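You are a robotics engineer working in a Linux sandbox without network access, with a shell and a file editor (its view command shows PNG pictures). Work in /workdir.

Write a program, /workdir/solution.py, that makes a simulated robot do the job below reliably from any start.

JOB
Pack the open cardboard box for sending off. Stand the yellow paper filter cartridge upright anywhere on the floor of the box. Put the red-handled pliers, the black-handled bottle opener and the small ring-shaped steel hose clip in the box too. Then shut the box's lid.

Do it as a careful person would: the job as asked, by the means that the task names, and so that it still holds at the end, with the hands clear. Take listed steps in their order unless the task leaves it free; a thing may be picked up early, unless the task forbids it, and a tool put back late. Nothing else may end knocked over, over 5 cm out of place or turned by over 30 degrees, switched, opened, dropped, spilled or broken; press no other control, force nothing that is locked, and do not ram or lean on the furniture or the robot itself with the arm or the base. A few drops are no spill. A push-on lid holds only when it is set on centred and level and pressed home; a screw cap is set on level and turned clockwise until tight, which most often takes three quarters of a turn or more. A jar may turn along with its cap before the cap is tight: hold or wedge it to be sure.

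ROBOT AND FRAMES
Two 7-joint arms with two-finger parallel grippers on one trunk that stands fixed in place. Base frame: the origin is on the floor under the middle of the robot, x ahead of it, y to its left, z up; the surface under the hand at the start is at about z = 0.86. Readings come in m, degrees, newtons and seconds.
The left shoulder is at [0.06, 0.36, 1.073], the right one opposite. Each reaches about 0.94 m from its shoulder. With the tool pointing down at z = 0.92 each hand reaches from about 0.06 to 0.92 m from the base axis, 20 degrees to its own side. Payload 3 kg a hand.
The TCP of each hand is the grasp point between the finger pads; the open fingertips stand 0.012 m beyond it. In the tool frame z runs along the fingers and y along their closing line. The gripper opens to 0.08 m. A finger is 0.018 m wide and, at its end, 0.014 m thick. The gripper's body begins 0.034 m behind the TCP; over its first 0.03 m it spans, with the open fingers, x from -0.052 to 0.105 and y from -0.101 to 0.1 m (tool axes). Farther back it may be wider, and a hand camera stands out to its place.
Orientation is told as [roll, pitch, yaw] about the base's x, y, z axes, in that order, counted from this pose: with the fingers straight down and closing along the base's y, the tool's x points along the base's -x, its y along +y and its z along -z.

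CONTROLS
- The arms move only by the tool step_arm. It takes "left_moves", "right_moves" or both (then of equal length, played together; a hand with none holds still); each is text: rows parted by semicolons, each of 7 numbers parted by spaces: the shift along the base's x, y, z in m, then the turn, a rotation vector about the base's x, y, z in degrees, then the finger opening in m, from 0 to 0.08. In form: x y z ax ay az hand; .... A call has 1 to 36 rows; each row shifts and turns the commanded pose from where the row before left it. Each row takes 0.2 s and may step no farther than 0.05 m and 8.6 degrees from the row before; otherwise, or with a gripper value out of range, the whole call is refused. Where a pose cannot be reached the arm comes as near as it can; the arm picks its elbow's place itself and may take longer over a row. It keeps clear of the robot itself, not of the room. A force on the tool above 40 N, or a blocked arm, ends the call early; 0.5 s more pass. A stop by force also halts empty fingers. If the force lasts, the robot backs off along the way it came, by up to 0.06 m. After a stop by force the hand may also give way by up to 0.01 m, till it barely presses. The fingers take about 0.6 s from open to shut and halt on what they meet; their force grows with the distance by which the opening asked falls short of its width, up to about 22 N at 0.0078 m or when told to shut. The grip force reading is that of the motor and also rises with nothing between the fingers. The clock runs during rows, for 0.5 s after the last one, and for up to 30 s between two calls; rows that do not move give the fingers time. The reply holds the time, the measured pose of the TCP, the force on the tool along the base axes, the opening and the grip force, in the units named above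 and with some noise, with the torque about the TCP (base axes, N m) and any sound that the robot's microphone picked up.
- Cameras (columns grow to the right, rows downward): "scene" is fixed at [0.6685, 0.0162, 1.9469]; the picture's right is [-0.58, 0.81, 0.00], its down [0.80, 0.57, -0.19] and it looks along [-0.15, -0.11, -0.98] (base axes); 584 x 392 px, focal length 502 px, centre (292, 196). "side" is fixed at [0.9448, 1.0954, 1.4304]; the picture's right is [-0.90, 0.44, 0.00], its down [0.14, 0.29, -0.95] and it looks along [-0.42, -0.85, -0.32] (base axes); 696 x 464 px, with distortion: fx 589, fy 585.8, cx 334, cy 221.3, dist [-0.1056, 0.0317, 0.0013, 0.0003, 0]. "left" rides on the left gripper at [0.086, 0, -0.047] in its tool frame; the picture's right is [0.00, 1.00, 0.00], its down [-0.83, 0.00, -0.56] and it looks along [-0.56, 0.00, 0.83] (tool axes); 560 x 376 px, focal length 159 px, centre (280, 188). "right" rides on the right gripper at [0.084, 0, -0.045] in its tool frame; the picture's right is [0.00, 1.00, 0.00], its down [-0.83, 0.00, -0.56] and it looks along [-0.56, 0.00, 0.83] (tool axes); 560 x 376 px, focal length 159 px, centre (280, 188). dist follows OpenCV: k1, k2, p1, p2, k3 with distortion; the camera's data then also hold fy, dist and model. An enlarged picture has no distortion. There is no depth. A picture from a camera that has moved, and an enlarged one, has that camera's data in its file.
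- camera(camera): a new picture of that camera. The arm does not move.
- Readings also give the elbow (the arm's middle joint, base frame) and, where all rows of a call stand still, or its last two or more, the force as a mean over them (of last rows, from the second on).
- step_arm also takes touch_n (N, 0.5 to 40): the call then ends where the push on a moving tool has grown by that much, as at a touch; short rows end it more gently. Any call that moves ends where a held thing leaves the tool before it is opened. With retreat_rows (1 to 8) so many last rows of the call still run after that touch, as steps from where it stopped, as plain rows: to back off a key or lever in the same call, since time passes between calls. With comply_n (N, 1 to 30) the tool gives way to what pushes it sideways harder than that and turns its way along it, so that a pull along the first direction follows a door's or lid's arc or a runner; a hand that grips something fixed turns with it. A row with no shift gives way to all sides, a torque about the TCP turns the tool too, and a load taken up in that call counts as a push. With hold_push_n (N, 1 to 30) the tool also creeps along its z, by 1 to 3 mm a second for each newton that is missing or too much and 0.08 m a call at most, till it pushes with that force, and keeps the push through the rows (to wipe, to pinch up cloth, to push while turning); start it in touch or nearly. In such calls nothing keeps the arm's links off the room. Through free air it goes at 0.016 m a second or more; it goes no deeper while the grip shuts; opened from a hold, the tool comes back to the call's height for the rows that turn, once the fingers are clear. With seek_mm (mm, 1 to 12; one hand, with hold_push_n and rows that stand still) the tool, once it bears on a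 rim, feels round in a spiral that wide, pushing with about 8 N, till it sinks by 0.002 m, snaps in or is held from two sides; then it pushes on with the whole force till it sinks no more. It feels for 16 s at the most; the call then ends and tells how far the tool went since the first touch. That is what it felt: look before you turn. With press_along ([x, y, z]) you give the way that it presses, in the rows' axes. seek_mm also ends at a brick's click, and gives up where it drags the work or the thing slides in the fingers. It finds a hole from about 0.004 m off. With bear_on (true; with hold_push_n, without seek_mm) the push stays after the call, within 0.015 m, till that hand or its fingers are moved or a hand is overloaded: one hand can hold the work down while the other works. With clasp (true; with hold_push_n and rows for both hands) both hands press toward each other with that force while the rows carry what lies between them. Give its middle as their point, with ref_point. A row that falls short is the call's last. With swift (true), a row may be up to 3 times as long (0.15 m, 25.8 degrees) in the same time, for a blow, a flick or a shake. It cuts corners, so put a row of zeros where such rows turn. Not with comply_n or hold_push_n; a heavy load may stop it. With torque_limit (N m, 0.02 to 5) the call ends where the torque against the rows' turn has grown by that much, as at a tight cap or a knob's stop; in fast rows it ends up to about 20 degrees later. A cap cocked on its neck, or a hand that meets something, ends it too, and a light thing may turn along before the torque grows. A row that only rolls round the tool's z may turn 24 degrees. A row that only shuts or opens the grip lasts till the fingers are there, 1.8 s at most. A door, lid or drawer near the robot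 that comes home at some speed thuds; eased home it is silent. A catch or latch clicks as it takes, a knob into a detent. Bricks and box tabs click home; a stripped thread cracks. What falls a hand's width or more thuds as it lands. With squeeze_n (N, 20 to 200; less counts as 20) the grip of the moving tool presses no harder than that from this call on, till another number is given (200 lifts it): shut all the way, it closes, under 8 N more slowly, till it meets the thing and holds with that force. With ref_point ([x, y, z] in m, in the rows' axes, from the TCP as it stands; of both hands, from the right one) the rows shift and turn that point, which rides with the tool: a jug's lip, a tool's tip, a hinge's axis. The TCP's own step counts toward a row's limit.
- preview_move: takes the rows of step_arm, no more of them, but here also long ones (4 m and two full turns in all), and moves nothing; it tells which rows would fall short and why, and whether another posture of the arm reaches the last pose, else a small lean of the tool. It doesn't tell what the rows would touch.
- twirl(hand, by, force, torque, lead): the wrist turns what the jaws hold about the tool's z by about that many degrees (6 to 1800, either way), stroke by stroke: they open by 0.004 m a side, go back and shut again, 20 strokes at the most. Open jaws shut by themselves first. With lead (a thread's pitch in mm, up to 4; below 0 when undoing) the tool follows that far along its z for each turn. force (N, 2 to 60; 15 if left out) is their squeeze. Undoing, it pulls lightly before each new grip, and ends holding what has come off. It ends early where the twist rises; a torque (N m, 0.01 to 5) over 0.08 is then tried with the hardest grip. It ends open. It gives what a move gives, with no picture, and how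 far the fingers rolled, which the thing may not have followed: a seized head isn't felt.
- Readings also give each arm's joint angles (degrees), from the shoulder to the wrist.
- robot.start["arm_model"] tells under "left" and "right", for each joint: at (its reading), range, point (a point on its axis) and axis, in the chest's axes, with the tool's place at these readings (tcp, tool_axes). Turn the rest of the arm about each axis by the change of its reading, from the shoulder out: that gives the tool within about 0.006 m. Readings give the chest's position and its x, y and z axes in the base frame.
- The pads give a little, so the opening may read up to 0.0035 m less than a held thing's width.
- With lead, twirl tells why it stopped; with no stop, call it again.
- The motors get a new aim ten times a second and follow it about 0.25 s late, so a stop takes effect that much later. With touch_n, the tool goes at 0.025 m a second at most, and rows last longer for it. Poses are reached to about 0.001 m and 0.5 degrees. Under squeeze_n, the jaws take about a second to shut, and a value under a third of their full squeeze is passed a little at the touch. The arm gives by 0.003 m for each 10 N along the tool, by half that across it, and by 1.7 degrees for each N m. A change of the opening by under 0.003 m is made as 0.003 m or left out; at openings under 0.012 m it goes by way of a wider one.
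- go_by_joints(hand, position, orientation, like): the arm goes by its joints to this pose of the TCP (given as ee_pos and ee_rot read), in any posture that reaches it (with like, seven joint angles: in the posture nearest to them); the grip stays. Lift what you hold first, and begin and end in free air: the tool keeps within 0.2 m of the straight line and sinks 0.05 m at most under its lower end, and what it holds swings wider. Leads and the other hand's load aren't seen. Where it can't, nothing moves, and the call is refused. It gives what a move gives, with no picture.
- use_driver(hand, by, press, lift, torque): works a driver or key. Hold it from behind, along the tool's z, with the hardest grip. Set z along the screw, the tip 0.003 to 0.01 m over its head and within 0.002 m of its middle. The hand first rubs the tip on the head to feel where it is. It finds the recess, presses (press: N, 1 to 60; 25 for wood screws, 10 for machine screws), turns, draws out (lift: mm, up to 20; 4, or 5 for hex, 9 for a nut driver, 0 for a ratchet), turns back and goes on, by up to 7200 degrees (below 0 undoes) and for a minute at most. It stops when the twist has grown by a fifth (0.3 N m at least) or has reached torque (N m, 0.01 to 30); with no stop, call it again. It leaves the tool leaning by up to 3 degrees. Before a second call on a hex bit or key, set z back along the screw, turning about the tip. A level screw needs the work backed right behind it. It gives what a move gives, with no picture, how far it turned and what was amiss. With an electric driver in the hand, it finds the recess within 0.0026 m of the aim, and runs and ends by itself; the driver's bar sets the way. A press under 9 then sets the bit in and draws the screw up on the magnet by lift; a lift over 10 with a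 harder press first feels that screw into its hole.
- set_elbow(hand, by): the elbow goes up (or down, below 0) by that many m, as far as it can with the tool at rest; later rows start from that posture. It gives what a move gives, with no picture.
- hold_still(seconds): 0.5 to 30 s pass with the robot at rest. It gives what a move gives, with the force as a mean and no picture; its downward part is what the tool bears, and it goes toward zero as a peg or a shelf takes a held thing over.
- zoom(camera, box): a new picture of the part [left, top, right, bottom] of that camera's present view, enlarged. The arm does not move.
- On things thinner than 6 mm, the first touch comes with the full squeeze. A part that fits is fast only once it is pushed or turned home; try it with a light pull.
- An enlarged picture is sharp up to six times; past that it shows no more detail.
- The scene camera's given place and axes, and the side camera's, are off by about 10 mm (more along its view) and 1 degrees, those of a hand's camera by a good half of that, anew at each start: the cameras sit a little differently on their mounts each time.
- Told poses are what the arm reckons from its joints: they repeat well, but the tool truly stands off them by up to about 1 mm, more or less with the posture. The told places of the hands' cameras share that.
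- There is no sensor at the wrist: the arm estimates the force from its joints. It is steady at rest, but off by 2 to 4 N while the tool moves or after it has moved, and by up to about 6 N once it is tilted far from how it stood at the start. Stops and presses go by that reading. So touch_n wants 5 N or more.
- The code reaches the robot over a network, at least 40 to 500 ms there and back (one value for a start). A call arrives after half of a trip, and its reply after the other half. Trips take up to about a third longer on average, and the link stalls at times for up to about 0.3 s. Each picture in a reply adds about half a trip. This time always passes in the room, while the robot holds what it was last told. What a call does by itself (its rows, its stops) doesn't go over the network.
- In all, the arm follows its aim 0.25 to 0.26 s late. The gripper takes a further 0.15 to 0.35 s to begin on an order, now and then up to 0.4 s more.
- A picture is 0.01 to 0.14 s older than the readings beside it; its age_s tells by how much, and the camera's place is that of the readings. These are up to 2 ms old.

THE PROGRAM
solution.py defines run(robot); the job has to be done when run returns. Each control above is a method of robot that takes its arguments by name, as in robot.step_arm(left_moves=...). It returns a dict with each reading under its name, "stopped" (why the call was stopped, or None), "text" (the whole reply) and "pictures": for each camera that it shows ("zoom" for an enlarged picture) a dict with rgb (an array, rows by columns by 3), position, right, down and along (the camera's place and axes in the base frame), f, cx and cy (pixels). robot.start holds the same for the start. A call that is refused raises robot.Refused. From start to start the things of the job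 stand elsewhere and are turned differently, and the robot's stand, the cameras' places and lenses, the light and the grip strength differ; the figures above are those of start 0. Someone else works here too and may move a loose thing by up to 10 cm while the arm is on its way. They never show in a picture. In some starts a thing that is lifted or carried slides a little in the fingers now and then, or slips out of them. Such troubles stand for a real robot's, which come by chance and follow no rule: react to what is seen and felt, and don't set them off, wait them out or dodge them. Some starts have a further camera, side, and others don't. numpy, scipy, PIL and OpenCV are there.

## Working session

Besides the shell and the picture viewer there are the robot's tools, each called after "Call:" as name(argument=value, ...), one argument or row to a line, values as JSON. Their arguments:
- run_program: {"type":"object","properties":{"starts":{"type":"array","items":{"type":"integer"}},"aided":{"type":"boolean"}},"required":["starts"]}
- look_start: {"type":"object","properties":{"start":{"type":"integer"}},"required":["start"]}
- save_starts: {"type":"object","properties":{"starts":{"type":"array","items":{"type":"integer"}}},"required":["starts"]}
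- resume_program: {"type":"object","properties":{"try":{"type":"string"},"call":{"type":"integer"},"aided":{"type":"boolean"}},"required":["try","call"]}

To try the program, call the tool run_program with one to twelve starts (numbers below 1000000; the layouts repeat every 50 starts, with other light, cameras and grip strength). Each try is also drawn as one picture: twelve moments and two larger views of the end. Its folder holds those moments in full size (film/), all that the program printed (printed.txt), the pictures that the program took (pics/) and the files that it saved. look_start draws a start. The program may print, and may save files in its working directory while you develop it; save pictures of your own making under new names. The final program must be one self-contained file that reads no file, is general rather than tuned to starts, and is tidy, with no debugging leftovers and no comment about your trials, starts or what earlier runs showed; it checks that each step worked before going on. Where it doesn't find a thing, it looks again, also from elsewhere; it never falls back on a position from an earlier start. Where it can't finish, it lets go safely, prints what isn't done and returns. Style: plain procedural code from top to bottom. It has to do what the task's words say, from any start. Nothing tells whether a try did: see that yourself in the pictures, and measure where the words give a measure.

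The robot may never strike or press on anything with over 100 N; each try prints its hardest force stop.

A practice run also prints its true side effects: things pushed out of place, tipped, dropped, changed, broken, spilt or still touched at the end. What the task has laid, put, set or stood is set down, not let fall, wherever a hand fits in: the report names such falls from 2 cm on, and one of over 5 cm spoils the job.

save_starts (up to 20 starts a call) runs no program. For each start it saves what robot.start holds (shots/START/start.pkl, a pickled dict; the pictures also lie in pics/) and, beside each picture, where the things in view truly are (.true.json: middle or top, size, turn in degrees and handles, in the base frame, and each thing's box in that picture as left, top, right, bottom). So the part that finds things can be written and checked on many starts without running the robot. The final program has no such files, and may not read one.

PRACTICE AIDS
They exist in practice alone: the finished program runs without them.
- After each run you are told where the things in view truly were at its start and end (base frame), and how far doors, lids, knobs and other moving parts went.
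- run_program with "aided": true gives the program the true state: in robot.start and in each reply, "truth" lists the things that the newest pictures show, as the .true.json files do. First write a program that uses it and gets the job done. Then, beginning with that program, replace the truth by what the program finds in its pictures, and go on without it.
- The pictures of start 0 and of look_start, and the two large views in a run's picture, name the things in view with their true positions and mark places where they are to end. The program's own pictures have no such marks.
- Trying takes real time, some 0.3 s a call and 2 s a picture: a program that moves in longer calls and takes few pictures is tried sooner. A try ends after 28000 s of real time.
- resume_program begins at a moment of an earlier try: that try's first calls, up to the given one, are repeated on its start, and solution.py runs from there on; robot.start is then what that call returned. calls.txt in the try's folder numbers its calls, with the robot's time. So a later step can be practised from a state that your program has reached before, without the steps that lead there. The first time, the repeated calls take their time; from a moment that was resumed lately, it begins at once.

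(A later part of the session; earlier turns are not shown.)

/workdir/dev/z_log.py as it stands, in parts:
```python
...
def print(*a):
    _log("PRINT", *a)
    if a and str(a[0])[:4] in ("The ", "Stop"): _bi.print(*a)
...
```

View /workdir/dev/ends_040.png

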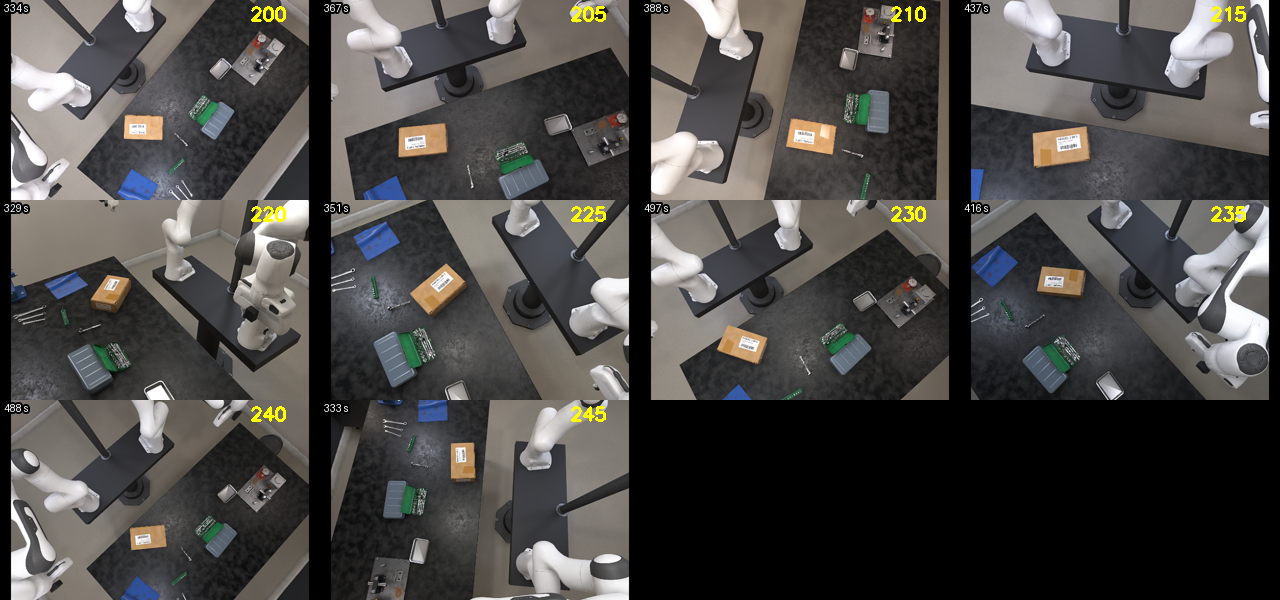

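Call:
run_program(
  starts=[203,208,213,218,223,228,233,238,243,248],
)

```text
start 203: the program ran to its end; ended at 404 s after 296 calls; force stops 0; side effects: none; picture: runs/041_start203/film.png
truly, at the start (base frame, m): new filter element middle [0.526, 0.067, 0.885], turned -115.0 degrees; cardboard box top [0.527, -0.339, 0.862], turned 149.0 degrees; pliers middle [0.544, 0.389, 0.868], turned 75.0 degrees; bottle opener middle [0.628, 0.289, 0.872], turned -85.0 degrees; hose clip middle [0.619, 0.151, 0.866], turned 108.0 degrees; cardboard box lid middle [0.468, -0.439, 0.977], turned to 130.1 degrees (shut 0.0, open 170.0); cardboard box tuck flap middle [0.45, -0.474, 1.048], turned to 59.0 degrees (shut 0.0, open 100.0); cardboard box front flap middle [0.564, -0.276, 0.89], turned to 0.0 degrees (shut 0.0, open 88.0); cardboard box middle [0.527, -0.339, 0.891], turned 149.0 degrees
truly, at the end (base frame, m): new filter element middle [0.57, -0.392, 0.887], turned -129.0 degrees; cardboard box top [0.527, -0.339, 0.862], turned 150.0 degrees; pliers middle [0.531, -0.339, 0.87], turned 3.0 degrees; bottle opener middle [0.509, -0.293, 0.876], turned -10.0 degrees; hose clip middle [0.494, -0.342, 0.882], turned -29.0 degrees; cardboard box lid middle [0.526, -0.341, 0.924], turned to -0.0 degrees (shut 0.0, open 170.0)
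truly, parts that move: cardboard box lid turns from 0 (shut) to 170 (open) degrees: 130.1 at the start, -0 to 130.2 on the way, -0 at the end; cardboard box tuck flap turns from 0 (shut) to 100 (open) degrees: 59 at the start, 59 to 100 on the way, 100 at the end; cardboard box front flap turns from 0 (shut) to 88 (open) degrees: 0 at the start, 0 to 0 on the way, 0 at the end; breaker bar head turns from 0 (shut) to 90 (open) degrees: -0 at the start, -0 to -0 on the way, -0 at the end; ratchet drive square turns from 0 (shut) to 360 (open) degrees: -0 at the start, -0 to -0 on the way, -0 at the end; bit ratchet drive socket turns from 0 (shut) to 360 (open) degrees: 0 at the start, 0 to 0 on the way, 0 at the end; torque tester spindle turns from 0 (shut) to 12 (open) degrees: 0 at the start, 0 to 0 on the way, 0 at the end
The box is packed and shut.

start 208: the program ran to its end; ended at 381 s after 256 calls; force stops 0; side effects: none; picture: runs/041_start208/film.png
truly, at the start (base frame, m): new filter element middle [0.505, 0.221, 0.885], turned 32.0 degrees; cardboard box top [0.568, -0.17, 0.862], turned 113.0 degrees; pliers middle [0.612, 0.441, 0.868], turned 64.0 degrees; bottle opener middle [0.665, 0.225, 0.872], turned -19.0 degrees; hose clip middle [0.594, 0.123, 0.866], turned -1.0 degrees; cardboard box lid middle [0.461, -0.216, 0.977], turned to 130.1 degrees (shut 0.0, open 170.0); cardboard box tuck flap middle [0.426, -0.233, 1.048], turned to 59.0 degrees (shut 0.0, open 100.0); cardboard box front flap middle [0.635, -0.141, 0.89], turned to 0.0 degrees (shut 0.0, open 88.0); cardboard box middle [0.568, -0.17, 0.891], turned 113.0 degrees
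truly, at the end (base frame, m): new filter element middle [0.524, -0.12, 0.887], turned -122.0 degrees; cardboard box top [0.568, -0.17, 0.862], turned 113.0 degrees; pliers middle [0.581, -0.166, 0.87], turned 83.0 degrees; bottle opener middle [0.613, -0.193, 0.875], turned 94.0 degrees; hose clip middle [0.59, -0.194, 0.884], turned -19.0 degrees; cardboard box lid middle [0.566, -0.171, 0.924], turned to -0.0 degrees (shut 0.0, open 170.0)
truly, parts that move: cardboard box lid turns from 0 (shut) to 170 (open) degrees: 130.1 at the start, -0 to 130.3 on the way, -0 at the end; cardboard box tuck flap turns from 0 (shut) to 100 (open) degrees: 59 at the start, 59 to 100 on the way, 100 at the end; cardboard box front flap turns from 0 (shut) to 88 (open) degrees: 0 at the start, 0 to 0 on the way, 0 at the end; ratchet drive square turns from 0 (shut) to 360 (open) degrees: -0 at the start, -0 to -0 on the way, -0 at the end; breaker bar head turns from 0 (shut) to 90 (open) degrees: -0 at the start, -0 to -0 on the way, -0 at the end; bit ratchet drive socket turns from 0 (shut) to 360 (open) degrees: 0 at the start, 0 to 0 on the way, 0 at the end
The box is packed and shut.

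start 213: the program ran to its end; ended at 415 s after 293 calls; force stops 0; side effects: pliers was let fall 2 cm into its place; picture: runs/041_start213/film.png
truly, at the start (base frame, m): new filter element middle [0.543, 0.268, 0.885], turned 72.0 degrees; cardboard box top [0.567, -0.247, 0.862], turned 36.0 degrees; pliers middle [0.469, 0.222, 0.868], turned 86.0 degrees; bottle opener middle [0.672, 0.07, 0.872], turned 172.0 degrees; hose clip middle [0.535, 0.104, 0.866], turned -13.0 degrees; cardboard box lid middle [0.498, -0.153, 0.977], turned to 130.1 degrees (shut 0.0, open 170.0); cardboard box tuck flap middle [0.474, -0.123, 1.048], turned to 59.0 degrees (shut 0.0, open 100.0); cardboard box front flap middle [0.61, -0.306, 0.89], turned to 0.0 degrees (shut 0.0, open 88.0); cardboard box middle [0.567, -0.247, 0.891], turned 36.0 degrees
truly, at the end (base frame, m): new filter element middle [0.503, -0.266, 0.887], turned -141.0 degrees; cardboard box top [0.567, -0.247, 0.862], turned 36.0 degrees; pliers middle [0.569, -0.251, 0.87], turned -113.0 degrees; bottle opener middle [0.619, -0.245, 0.876], turned -121.0 degrees; hose clip middle [0.582, -0.215, 0.879], turned -155.0 degrees; cardboard box lid middle [0.566, -0.245, 0.924], turned to -0.0 degrees (shut 0.0, open 170.0)
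truly, parts that move: cardboard box lid turns from 0 (shut) to 170 (open) degrees: 130.1 at the start, -0 to 130.2 on the way, -0 at the end; cardboard box tuck flap turns from 0 (shut) to 100 (open) degrees: 59 at the start, 59 to 100 on the way, 100 at the end; cardboard box front flap turns from 0 (shut) to 88 (open) degrees: 0 at the start, 0 to 0 on the way, -0 at the end; breaker bar head turns from 0 (shut) to 90 (open) degrees: -0 at the start, -0 to -0 on the way, -0 at the end; ratchet drive square turns from 0 (shut) to 360 (open) degrees: -0 at the start, -0 to -0 on the way, -0 at the end; ratchet reversing dial turns from -25 (shut) to 25 (open) degrees: 25 at the start, 25 to 25 on the way, 25 at the end; bit ratchet drive socket turns from 0 (shut) to 360 (open) degrees: 0 at the start, 0 to 0 on the way, 0 at the end
The box is packed and shut.

start 218: the program ran to its end; ended at 447 s after 292 calls; force stops 0; side effects: pliers was let fall 2 cm into its place; picture: runs/041_start218/film.png
truly, at the start (base frame, m): new filter element middle [0.52, 0.115, 0.885], turned 103.0 degrees; cardboard box top [0.587, -0.125, 0.862], turned 36.0 degrees; pliers middle [0.587, 0.322, 0.868], turned 12.0 degrees; bottle opener middle [0.714, 0.226, 0.872], turned -13.0 degrees; hose clip middle [0.586, 0.047, 0.866], turned 74.0 degrees; cardboard box lid middle [0.518, -0.031, 0.977], turned to 130.1 degrees (shut 0.0, open 170.0); cardboard box tuck flap middle [0.494, -0.001, 1.048], turned to 59.0 degrees (shut 0.0, open 100.0); cardboard box middle [0.587, -0.125, 0.891], turned 36.0 degrees; cardboard box front flap middle [0.63, -0.184, 0.89], turned to 0.0 degrees (shut 0.0, open 88.0); breaker bar head middle [0.826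, 0.161, 0.866], turned to -0.0 degrees (shut 0.0, open 90.0); long extension bar middle [0.835, 0.104, 0.866], turned -174.0 degrees; breaker bar middle [0.825, 0.096, 0.867], turned 89.0 degrees; medium extension bar middle [0.845, 0.125, 0.866], turned 163.0 degrees
truly, at the end (base frame, m): new filter element middle [0.525, -0.141, 0.887], turned -52.0 degrees; cardboard box top [0.587, -0.125, 0.862], turned 36.0 degrees; pliers middle [0.587, -0.127, 0.87], turned -111.0 degrees; bottle opener middle [0.634, -0.128, 0.876], turned -121.0 degrees; hose clip middle [0.61, -0.127, 0.883], turned 28.0 degrees; cardboard box lid middle [0.586, -0.124, 0.924], turned to -0.0 degrees (shut 0.0, open 170.0)
truly, parts that move: cardboard box lid turns from 0 (shut) to 170 (open) degrees: 130.1 at the start, -0 to 130.2 on the way, -0 at the end; cardboard box tuck flap turns from 0 (shut) to 100 (open) degrees: 59 at the start, 59 to 100 on the way, 100 at the end; cardboard box front flap turns from 0 (shut) to 88 (open) degrees: 0 at the start, 0 to 0 on the way, -0 at the end; breaker bar head turns from 0 (shut) to 90 (open) degrees: -0 at the start, -0 to -0 on the way, -0 at the end; ratchet reversing dial turns from -25 (shut) to 25 (open) degrees: 25 at the start, 25 to 25 on the way, 25 at the end; ratchet drive square turns from 0 (shut) to 360 (open) degrees: -0 at the start, -0 to -0 on the way, -0 at the end; bit ratchet drive socket turns from 0 (shut) to 360 (open) degrees: 0 at the start, 0 to 0 on the way, 0 at the end
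The box is packed and shut.

start 223: the program ran to its end; ended at 356 s after 271 calls; force stops 0; side effects: none; picture: runs/041_start223/film.png
truly, at the start (base frame, m): new filter element middle [0.529, -0.086, 0.885], turned -36.0 degrees; cardboard box top [0.556, -0.255, 0.862], turned 161.0 degrees; pliers middle [0.55, 0.12, 0.868], turned -102.0 degrees; bottle opener middle [0.575, 0.357, 0.872], turned -12.0 degrees; hose clip middle [0.614, -0.083, 0.866], turned 74.0 degrees; cardboard box lid middle [0.518, -0.365, 0.977], turned to 130.1 degrees (shut 0.0, open 170.0); cardboard box tuck flap middle [0.506, -0.402, 1.048], turned to 59.0 degrees (shut 0.0, open 100.0); cardboard box middle [0.556, -0.255, 0.891], turned 161.0 degrees; cardboard box front flap middle [0.58, -0.186, 0.89], turned to 0.0 degrees (shut 0.0, open 88.0); breaker bar head middle [0.776, 0.112, 0.866], turned to -0.0 degrees (shut 0.0, open 90.0); breaker bar middle [0.775, 0.046, 0.867], turned 89.0 degrees; long extension bar middle [0.785, 0.054, 0.866], turned -174.0 degrees; medium extension bar middle [0.795, 0.075, 0.866], turned 163.0 degrees; ratchet middle [0.804, 0.07, 0.871], turned -89.0 degrees; socket tin middle [0.798, 0.05, 0.869], turned -90.0 degrees; ratchet reversing dial middle [0.811, 0.024, 0.875], turned to 25.0 degrees (shut -25.0, open 25.0)
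truly, at the end (base frame, m): new filter element middle [0.488, -0.256, 0.887], turned -61.0 degrees; cardboard box top [0.556, -0.255, 0.862], turned 161.0 degrees; pliers middle [0.564, -0.242, 0.87], turned 128.0 degrees; bottle opener middle [0.605, -0.242, 0.876], turned 137.0 degrees; hose clip middle [0.578, -0.272, 0.882], turned 161.0 degrees; cardboard box lid middle [0.556, -0.257, 0.924], turned to -0.0 degrees (shut 0.0, open 170.0)
truly, parts that move: cardboard box lid turns from 0 (shut) to 170 (open) degrees: 130.1 at the start, -0 to 130.3 on the way, -0 at the end; cardboard box tuck flap turns from 0 (shut) to 100 (open) degrees: 59 at the start, 59 to 100 on the way, 100 at the end; cardboard box front flap turns from 0 (shut) to 88 (open) degrees: 0 at the start, 0 to 0 on the way, 0 at the end; breaker bar head turns from 0 (shut) to 90 (open) degrees: -0 at the start, -0 to -0 on the way, -0 at the end; ratchet reversing dial turns from -25 (shut) to 25 (open) degrees: 25 at the start, 25 to 25 on the way, 25 at the end; ratchet drive square turns from 0 (shut) to 360 (open) degrees: -0 at the start, -0 to -0 on the way, -0 at the end; bit ratchet drive socket turns from 0 (shut) to 360 (open) degrees: 0 at the start, 0 to 0 on the way, 0 at the end; torque tester spindle turns from 0 (shut) to 12 (open) degrees: 0 at the start, 0 to 0 on the way, 0 at the end
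the opener slipped out of the fingers
the opener slipped out of the fingers
The box is packed and shut.

start 228: the program ran to its end; ended at 356 s after 267 calls; force stops 0; side effects: none; picture: runs/041_start228/film.png
truly, at the start (base frame, m): new filter element middle [0.416, 0.132, 0.885], turned -94.0 degrees; cardboard box top [0.559, -0.253, 0.862], turned 133.0 degrees; pliers middle [0.456, 0.404, 0.868], turned -163.0 degrees; bottle opener middle [0.578, 0.114, 0.872], turned -97.0 degrees; hose clip middle [0.412, -0.071, 0.866], turned -59.0 degrees; cardboard box lid middle [0.475, -0.333, 0.977], turned to 130.1 degrees (shut 0.0, open 170.0); cardboard box tuck flap middle [0.448, -0.361, 1.048], turned to 59.0 degrees (shut 0.0, open 100.0); cardboard box middle [0.559, -0.253, 0.891], turned 133.0 degrees; cardboard box front flap middle [0.612, -0.203, 0.89], turned to 0.0 degrees (shut 0.0, open 88.0); breaker bar middle [0.725, 0.146, 0.867], turned 89.0 degrees; long extension bar middle [0.735, 0.154, 0.866], turned -174.0 degrees; ratchet drive square middle [0.746, 0.123, 0.87], turned to -0.0 degrees (shut 0.0, open 360.0); short extension bar middle [0.743, 0.093, 0.867], turned 4.0 degrees; breaker bar head middle [0.726, 0.212, 0.866], turned to -0.0 degrees (shut 0.0, open 90.0); ratchet reversing dial middle [0.761, 0.124, 0.875], turned to 25.0 degrees (shut -25.0, open 25.0); medium extension bar middle [0.745, 0.175, 0.866], turned 163.0 degrees
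truly, at the end (base frame, m): new filter element middle [0.585, -0.316, 0.887], turned -125.0 degrees; cardboard box top [0.559, -0.253, 0.862], turned 134.0 degrees; pliers middle [0.564, -0.255, 0.87], turned -14.0 degrees; bottle opener middle [0.552, -0.205, 0.876], turned -24.0 degrees; hose clip middle [0.525, -0.244, 0.879], turned -97.0 degrees; cardboard box lid middle [0.558, -0.254, 0.924], turned to -0.0 degrees (shut 0.0, open 170.0)
truly, parts that move: cardboard box lid turns from 0 (shut) to 170 (open) degrees: 130.1 at the start, -0 to 130.2 on the way, -0 at the end; cardboard box tuck flap turns from 0 (shut) to 100 (open) degrees: 59 at the start, 59 to 100 on the way, 100 at the end; cardboard box front flap turns from 0 (shut) to 88 (open) degrees: 0 at the start, 0 to 0 on the way, 0 at the end; ratchet drive square turns from 0 (shut) to 360 (open) degrees: -0 at the start, -0 to -0 on the way, -0 at the end; breaker bar head turns from 0 (shut) to 90 (open) degrees: -0 at the start, -0 to -0 on the way, -0 at the end; ratchet reversing dial turns from -25 (shut) to 25 (open) degrees: 25 at the start, 25 to 25 on the way, 25 at the end; bit ratchet drive socket turns from 0 (shut) to 360 (open) degrees: 0 at the start, 0 to 0 on the way, 0 at the end
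the opener slipped out of the fingers
The box is packed and shut.

start 233: the program ran to its end; ended at 314 s after 233 calls; force stops 0; side effects: none; picture: runs/041_start233/film.png
truly, at the start (base frame, m): new filter element middle [0.613, 0.094, 0.885], turned -12.0 degrees; cardboard box top [0.474, -0.214, 0.862], turned -93.0 degrees; pliers middle [0.565, 0.392, 0.868], turned -94.0 degrees; bottle opener middle [0.445, 0.356, 0.872], turned -67.0 degrees; hose clip middle [0.497, 0.036, 0.866], turned 170.0 degrees; cardboard box lid middle [0.59, -0.219, 0.977], turned to 130.1 degrees (shut 0.0, open 170.0); cardboard box tuck flap middle [0.629, -0.219, 1.048], turned to 59.0 degrees (shut 0.0, open 100.0); cardboard box middle [0.474, -0.214, 0.891], turned -93.0 degrees; cardboard box front flap middle [0.401, -0.211, 0.89], turned to 0.0 degrees (shut 0.0, open 88.0)
truly, at the end (base frame, m): new filter element middle [0.492, -0.274, 0.887], turned -98.0 degrees; pliers middle [0.459, -0.209, 0.87], turned -123.0 degrees; bottle opener middle [0.446, -0.17, 0.876], turned -114.0 degrees; hose clip middle [0.494, -0.187, 0.879], turned 90.0 degrees; cardboard box lid middle [0.476, -0.214, 0.924], turned to -0.0 degrees (shut 0.0, open 170.0)
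truly, parts that move: cardboard box lid turns from 0 (shut) to 170 (open) degrees: 130.1 at the start, -0 to 130.2 on the way, -0 at the end; cardboard box tuck flap turns from 0 (shut) to 100 (open) degrees: 59 at the start, 59 to 100 on the way, 100 at the end; cardboard box front flap turns from 0 (shut) to 88 (open) degrees: 0 at the start, 0 to 0 on the way, 0 at the end; ratchet reversing dial turns from -25 (shut) to 25 (open) degrees: 25 at the start, 25 to 25 on the way, 25 at the end; ratchet drive square turns from 0 (shut) to 360 (open) degrees: -0 at the start, -0 to -0 on the way, -0 at the end; breaker bar head turns from 0 (shut) to 90 (open) degrees: -0 at the start, -0 to -0 on the way, -0 at the end; bit ratchet drive socket turns from 0 (shut) to 360 (open) degrees: 0 at the start, 0 to 0 on the way, 0 at the end
The box is packed and shut.

start 238: the program ran to its end; ended at 375 s after 243 calls; force stops 0; side effects: none; picture: runs/041_start238/film.png
truly, at the start (base frame, m): new filter element middle [0.531, 0.19, 0.885], turned -5.0 degrees; cardboard box top [0.488, -0.14, 0.862], turned -50.0 degrees; pliers middle [0.531, 0.423, 0.868], turned 94.0 degrees; bottle opener middle [0.632, 0.255, 0.872], turned -74.0 degrees; hose clip middle [0.504, 0.053, 0.866], turned 153.0 degrees; cardboard box lid middle [0.577, -0.065, 0.977], turned to 130.1 degrees (shut 0.0, open 170.0); cardboard box tuck flap middle [0.605, -0.038, 1.048], turned to 59.0 degrees (shut 0.0, open 100.0); cardboard box middle [0.488, -0.14, 0.891], turned -50.0 degrees; cardboard box front flap middle [0.432, -0.188, 0.89], turned to 0.0 degrees (shut 0.0, open 88.0); bit ratchet middle [0.789, -0.085, 0.867], turned -6.0 degrees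; bit ratchet drive socket middle [0.835, -0.09, 0.878], turned to 0.0 degrees (shut 0.0, open 360.0); short extension bar middle [0.743, 0.093, 0.867], turned 4.0 degrees
truly, at the end (base frame, m): new filter element middle [0.465, -0.081, 0.887], turned -61.0 degrees; cardboard box top [0.488, -0.14, 0.862], turned -50.0 degrees; pliers middle [0.487, -0.142, 0.87], turned 164.0 degrees; bottle opener middle [0.489, -0.19, 0.876], turned 152.0 degrees; hose clip middle [0.493, -0.171, 0.884], turned -78.0 degrees; cardboard box lid middle [0.489, -0.139, 0.924], turned to -0.0 degrees (shut 0.0, open 170.0)
truly, parts that move: cardboard box lid turns from 0 (shut) to 170 (open) degrees: 130.1 at the start, -0 to 130.2 on the way, -0 at the end; cardboard box tuck flap turns from 0 (shut) to 100 (open) degrees: 59 at the start, 59 to 100 on the way, 100 at the end; cardboard box front flap turns from 0 (shut) to 88 (open) degrees: 0 at the start, 0 to 0 on the way, 0 at the end; bit ratchet drive socket turns from 0 (shut) to 360 (open) degrees: 0 at the start, 0 to 0 on the way, 0 at the end; ratchet drive square turns from 0 (shut) to 360 (open) degrees: -0 at the start, -0 to -0 on the way, -0 at the end; ratchet reversing dial turns from -25 (shut) to 25 (open) degrees: 25 at the start, 25 to 25 on the way, 25 at the end; breaker bar head turns from 0 (shut) to 90 (open) degrees: -0 at the start, -0 to -0 on the way, -0 at the end
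The box is packed and shut.

start 243: the program ran to its end; ended at 430 s after 291 calls; force stops 0; side effects: none; picture: runs/041_start243/film.png
truly, at the start (base frame, m): new filter element middle [0.564, 0.139, 0.885], turned -68.0 degrees; cardboard box top [0.625, -0.336, 0.862], turned -56.0 degrees; pliers middle [0.633, 0.332, 0.868], turned 106.0 degrees; bottle opener middle [0.676, 0.102, 0.872], turned -93.0 degrees; hose clip middle [0.503, 0.015, 0.866], turned 154.0 degrees; cardboard box lid middle [0.721, -0.27, 0.977], turned to 130.1 degrees (shut 0.0, open 170.0); cardboard box tuck flap middle [0.752, -0.247, 1.048], turned to 59.0 degrees (shut 0.0, open 100.0); cardboard box front flap middle [0.565, -0.377, 0.89], turned to 0.0 degrees (shut 0.0, open 88.0); cardboard box middle [0.625, -0.336, 0.891], turned -56.0 degrees
truly, at the end (base frame, m): new filter element middle [0.678, -0.372, 0.887], turned -118.0 degrees; cardboard box top [0.628, -0.336, 0.862], turned -56.0 degrees; pliers middle [0.612, -0.34, 0.87], turned -87.0 degrees; bottle opener middle [0.582, -0.322, 0.876], turned -80.0 degrees; hose clip middle [0.628, -0.303, 0.879], turned 109.0 degrees; cardboard box lid middle [0.629, -0.335, 0.924], turned to -0.0 degrees (shut 0.0, open 170.0); cardboard box tuck flap middle [0.573, -0.37, 0.905], turned to 100.0 degrees (shut 0.0, open 100.0); cardboard box front flap middle [0.567, -0.377, 0.89], turned to -0.0 degrees (shut 0.0, open 88.0)
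truly, parts that move: cardboard box lid turns from 0 (shut) to 170 (open) degrees: 130.1 at the start, -0 to 130.2 on the way, -0 at the end; cardboard box tuck flap turns from 0 (shut) to 100 (open) degrees: 59 at the start, 59 to 100 on the way, 100 at the end; cardboard box front flap turns from 0 (shut) to 88 (open) degrees: 0 at the start, 0 to 0 on the way, -0 at the end; breaker bar head turns from 0 (shut) to 90 (open) degrees: -0 at the start, -0 to -0 on the way, -0 at the end; ratchet drive square turns from 0 (shut) to 360 (open) degrees: -0 at the start, -0 to -0 on the way, -0 at the end; bit ratchet drive socket turns from 0 (shut) to 360 (open) degrees: 0 at the start, 0 to 0 on the way, 0 at the end
The box is packed and shut.

start 248: the program ran to its end; ended at 450 s after 310 calls; force stops 0; side effects: none; picture: runs/041_start248/film.png
truly, at the start (base frame, m): new filter element middle [0.603, 0.033, 0.885], turned 26.0 degrees; cardboard box top [0.582, -0.222, 0.862], turned 10.0 degrees; pliers middle [0.602, 0.154, 0.868], turned -131.0 degrees; bottle opener middle [0.734, 0.196, 0.872], turned -111.0 degrees; hose clip middle [0.741, 0.03, 0.866], turned 15.0 degrees; cardboard box lid middle [0.562, -0.108, 0.977], turned to 130.1 degrees (shut 0.0, open 170.0); cardboard box tuck flap middle [0.554, -0.07, 1.048], turned to 59.0 degrees (shut 0.0, open 100.0); cardboard box front flap middle [0.595, -0.294, 0.89], turned to 0.0 degrees (shut 0.0, open 88.0); cardboard box middle [0.582, -0.222, 0.891], turned 10.0 degrees
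truly, at the end (base frame, m): new filter element middle [0.518, -0.212, 0.887], turned -165.0 degrees; cardboard box top [0.582, -0.222, 0.862], turned 10.0 degrees; pliers middle [0.583, -0.223, 0.87], turned -138.0 degrees; bottle opener middle [0.628, -0.246, 0.876], turned -150.0 degrees; hose clip middle [0.609, -0.214, 0.882], turned 15.0 degrees; cardboard box lid middle [0.582, -0.22, 0.924], turned to -0.0 degrees (shut 0.0, open 170.0)
truly, parts that move: cardboard box lid turns from 0 (shut) to 170 (open) degrees: 130.1 at the start, -0 to 130.2 on the way, -0 at the end; cardboard box tuck flap turns from 0 (shut) to 100 (open) degrees: 59 at the start, 59 to 100 on the way, 100 at the end; cardboard box front flap turns from 0 (shut) to 88 (open) degrees: 0 at the start, 0 to 0 on the way, -0 at the end; breaker bar head turns from 0 (shut) to 90 (open) degrees: -0 at the start, -0 to -0 on the way, -0 at the end; ratchet reversing dial turns from -25 (shut) to 25 (open) degrees: 25 at the start, 25 to 25 on the way, 25 at the end; ratchet drive square turns from 0 (shut) to 360 (open) degrees: -0 at the start, -0 to -0 on the way, -0 at the end; bit ratchet drive socket turns from 0 (shut) to 360 (open) degrees: 0 at the start, 0 to 0 on the way, 0 at the end
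The box is packed and shut.
```

```bash
cd /workdir && python3 - <<'E'
import numpy as np, cv2
R={203:((.527,-.339,150),[(.57,-.392,.887),(.531,-.339,.87),(.509,-.293,.876),(.494,-.342,.882)]),
208:((.568,-.17,113),[(.524,-.12,.887),(.581,-.166,.87),(.613,-.193,.875),(.59,-.194,.884)]),
213:((.567,-.247,36),[(.503,-.266,.887),(.569,-.251,.87),(.619,-.245,.876),(.582,-.215,.879)]),
218:((.587,-.125,36),[(.525,-.141,.887),(.587,-.127,.87),(.634,-.128,.876),(.61,-.127,.883)]),
223:((.556,-.255,161),[(.488,-.256,.887),(.564,-.242,.87),(.605,-.242,.876),(.578,-.272,.882)]),
228:((.559,-.253,134),[(.585,-.316,.887),(.564,-.255,.87),(.552,-.205,.876),(.525,-.244,.879)]),
233:((.474,-.214,-93),[(.492,-.274,.887),(.459,-.209,.87),(.446,-.17,.876),(.494,-.187,.879)]),
238:((.488,-.14,-50),[(.465,-.081,.887),(.487,-.142,.87),(.489,-.19,.876),(.493,-.171,.884)]),
243:((.628,-.336,-56),[(.678,-.372,.887),(.612,-.34,.87),(.582,-.322,.876),(.628,-.303,.879)]),
248:((.582,-.222,10),[(.518,-.212,.887),(.583,-.223,.87),(.628,-.246,.876),(.609,-.214,.882)])}
for s,((x,y,a),T) in R.items():
    c,n=np.cos(np.radians(a)),np.sin(np.radians(a))
    print(s,[(round(1e3*((p[0]-x)*c+(p[1]-y)*n)),round(1e3*(-(p[0]-x)*n+(p[1]-y)*c)),round(1e3*(p[2]-.862))) for p in T])
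ims=[]
for s in R:
    im=cv2.imread(f'runs/041_start{s}/film.png')[400:600,960:1280].copy(); cv2.putText(im,str(s),(250,20),0,.6,(0,255,255),2); ims.append(im)
ims+= [ims[0]*0]*2
cv2.imwrite('dev/ends_041.png',np.vstack([np.hstack(ims[i:i+4]) for i in (0,4,8)]))
E
md5sum solution.py runs/040_start200/solution.py runs/041_start248/solution.py; grep -c "_log\|_L\[" solution.py; grep -n "#" solution.py | cut -c1-130; tail -18 solution.py
```

```text
203 [(-64, 24, 25), (-3, -2, 8), (39, -31, 14), (27, 19, 20)]
208 [(63, 21, 25), (-1, -14, 8), (-39, -32, 13), (-31, -11, 22)]
213 [(-63, 22, 25), (-1, -4, 8), (43, -29, 14), (31, 17, 17)]
218 [(-60, 23, 25), (-1, -2, 8), (36, -30, 14), (17, -15, 21)]
223 [(64, 23, 25), (-3, -15, 8), (-42, -28, 14), (-26, 9, 20)]
228 [(-63, 25, 25), (-5, -2, 8), (39, -28, 14), (30, 18, 17)]
233 [(59, 21, 25), (-4, -15, 8), (-42, -30, 14), (-28, 19, 17)]
238 [(-60, 20, 25), (1, -2, 8), (39, -31, 14), (27, -16, 22)]
243 [(58, 21, 25), (-6, -16, 8), (-37, -30, 14), (-27, 18, 17)]
248 [(-61, 21, 25), (1, -1, 8), (41, -32, 14), (28, 3, 20)]
17cda728977eb6f138ed9ada7e63491e  solution.py
17cda728977eb6f138ed9ada7e63491e  runs/040_start200/solution.py
17cda728977eb6f138ed9ada7e63491e  runs/041_start248/solution.py
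0
20:# The box, in its own frame: x along the hinge, y toward the hinge, z as in the base frame.
41:# ---------------------------------------------------------------- geometry
113:# ---------------------------------------------------------------- pictures
174:# ---------------------------------------------------------------- camera calibration
248:# ---------------------------------------------------------------- finding the things
554:# ---------------------------------------------------------------- finding the box
649:# ---------------------------------------------------------------- finding free bench
660:# ---------------------------------------------------------------- room for the arm
837:# ---------------------------------------------------------------- choosing grips and places
842:# Ways in to a grip: how much flatter than the tool's axis, and from how far. A leaning hand can pass under the lid.
867:# Where each thing goes (x, y, yaw and roll in the box's frame; or the mirror image), and how far it may stray.
872:# Where the fingertips come down to rake a thing, best first: so far along it and so far behind its middle.
875:# Things are only moved to within this range ahead of the robot, well inside the bench's edge.
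1096:# ---------------------------------------------------------------- moving and looking
1100:# A held thing is gripped only so far, so that the fingers don't snap shut and flick it away if it slips.
1293:# ---------------------------------------------------------------- keeping track of the box and the things
1295:# Places (x, y, z, yaw) from which the left hand looks over the bench; the right hand's are their mirror images.
1533:# ---------------------------------------------------------------- packing
1725:# ---------------------------------------------------------------- shutting the lid
1802:# ---------------------------------------------------------------- the job


def run(robot):
    world = new_world(robot)
    try:
        survey(world)
        pack(world)
        shut_lid(world)
        print('The box is packed and shut.')
    except (Failed, robot.Refused) as trouble:
        print(f"Stopped: {trouble}. Not packed: {', '.join(unpacked(world)) or 'nothing'}. The lid is not shut.")
    for step in (set_down, let_go):
        with contextlib.suppress(Failed, robot.Refused):
            if world['held']:
                step(world)
    for hand in SIDE:
        with contextlib.suppress(Failed, robot.Refused):
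            park(world, [hand])
```

View /workdir/dev/ends_041.png

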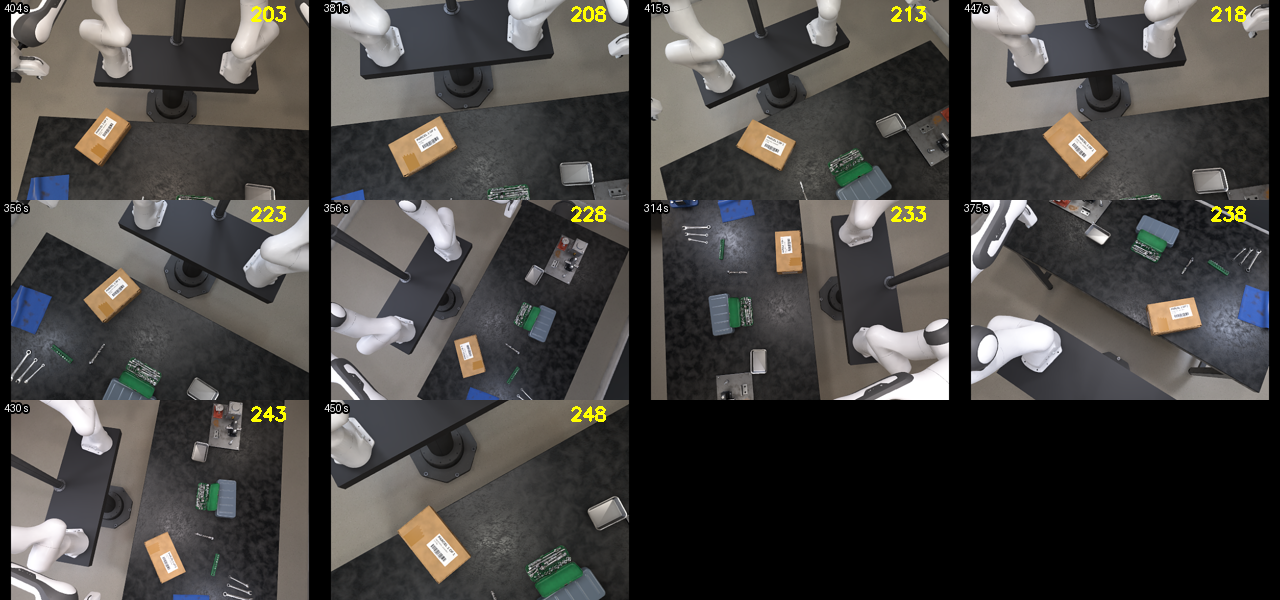

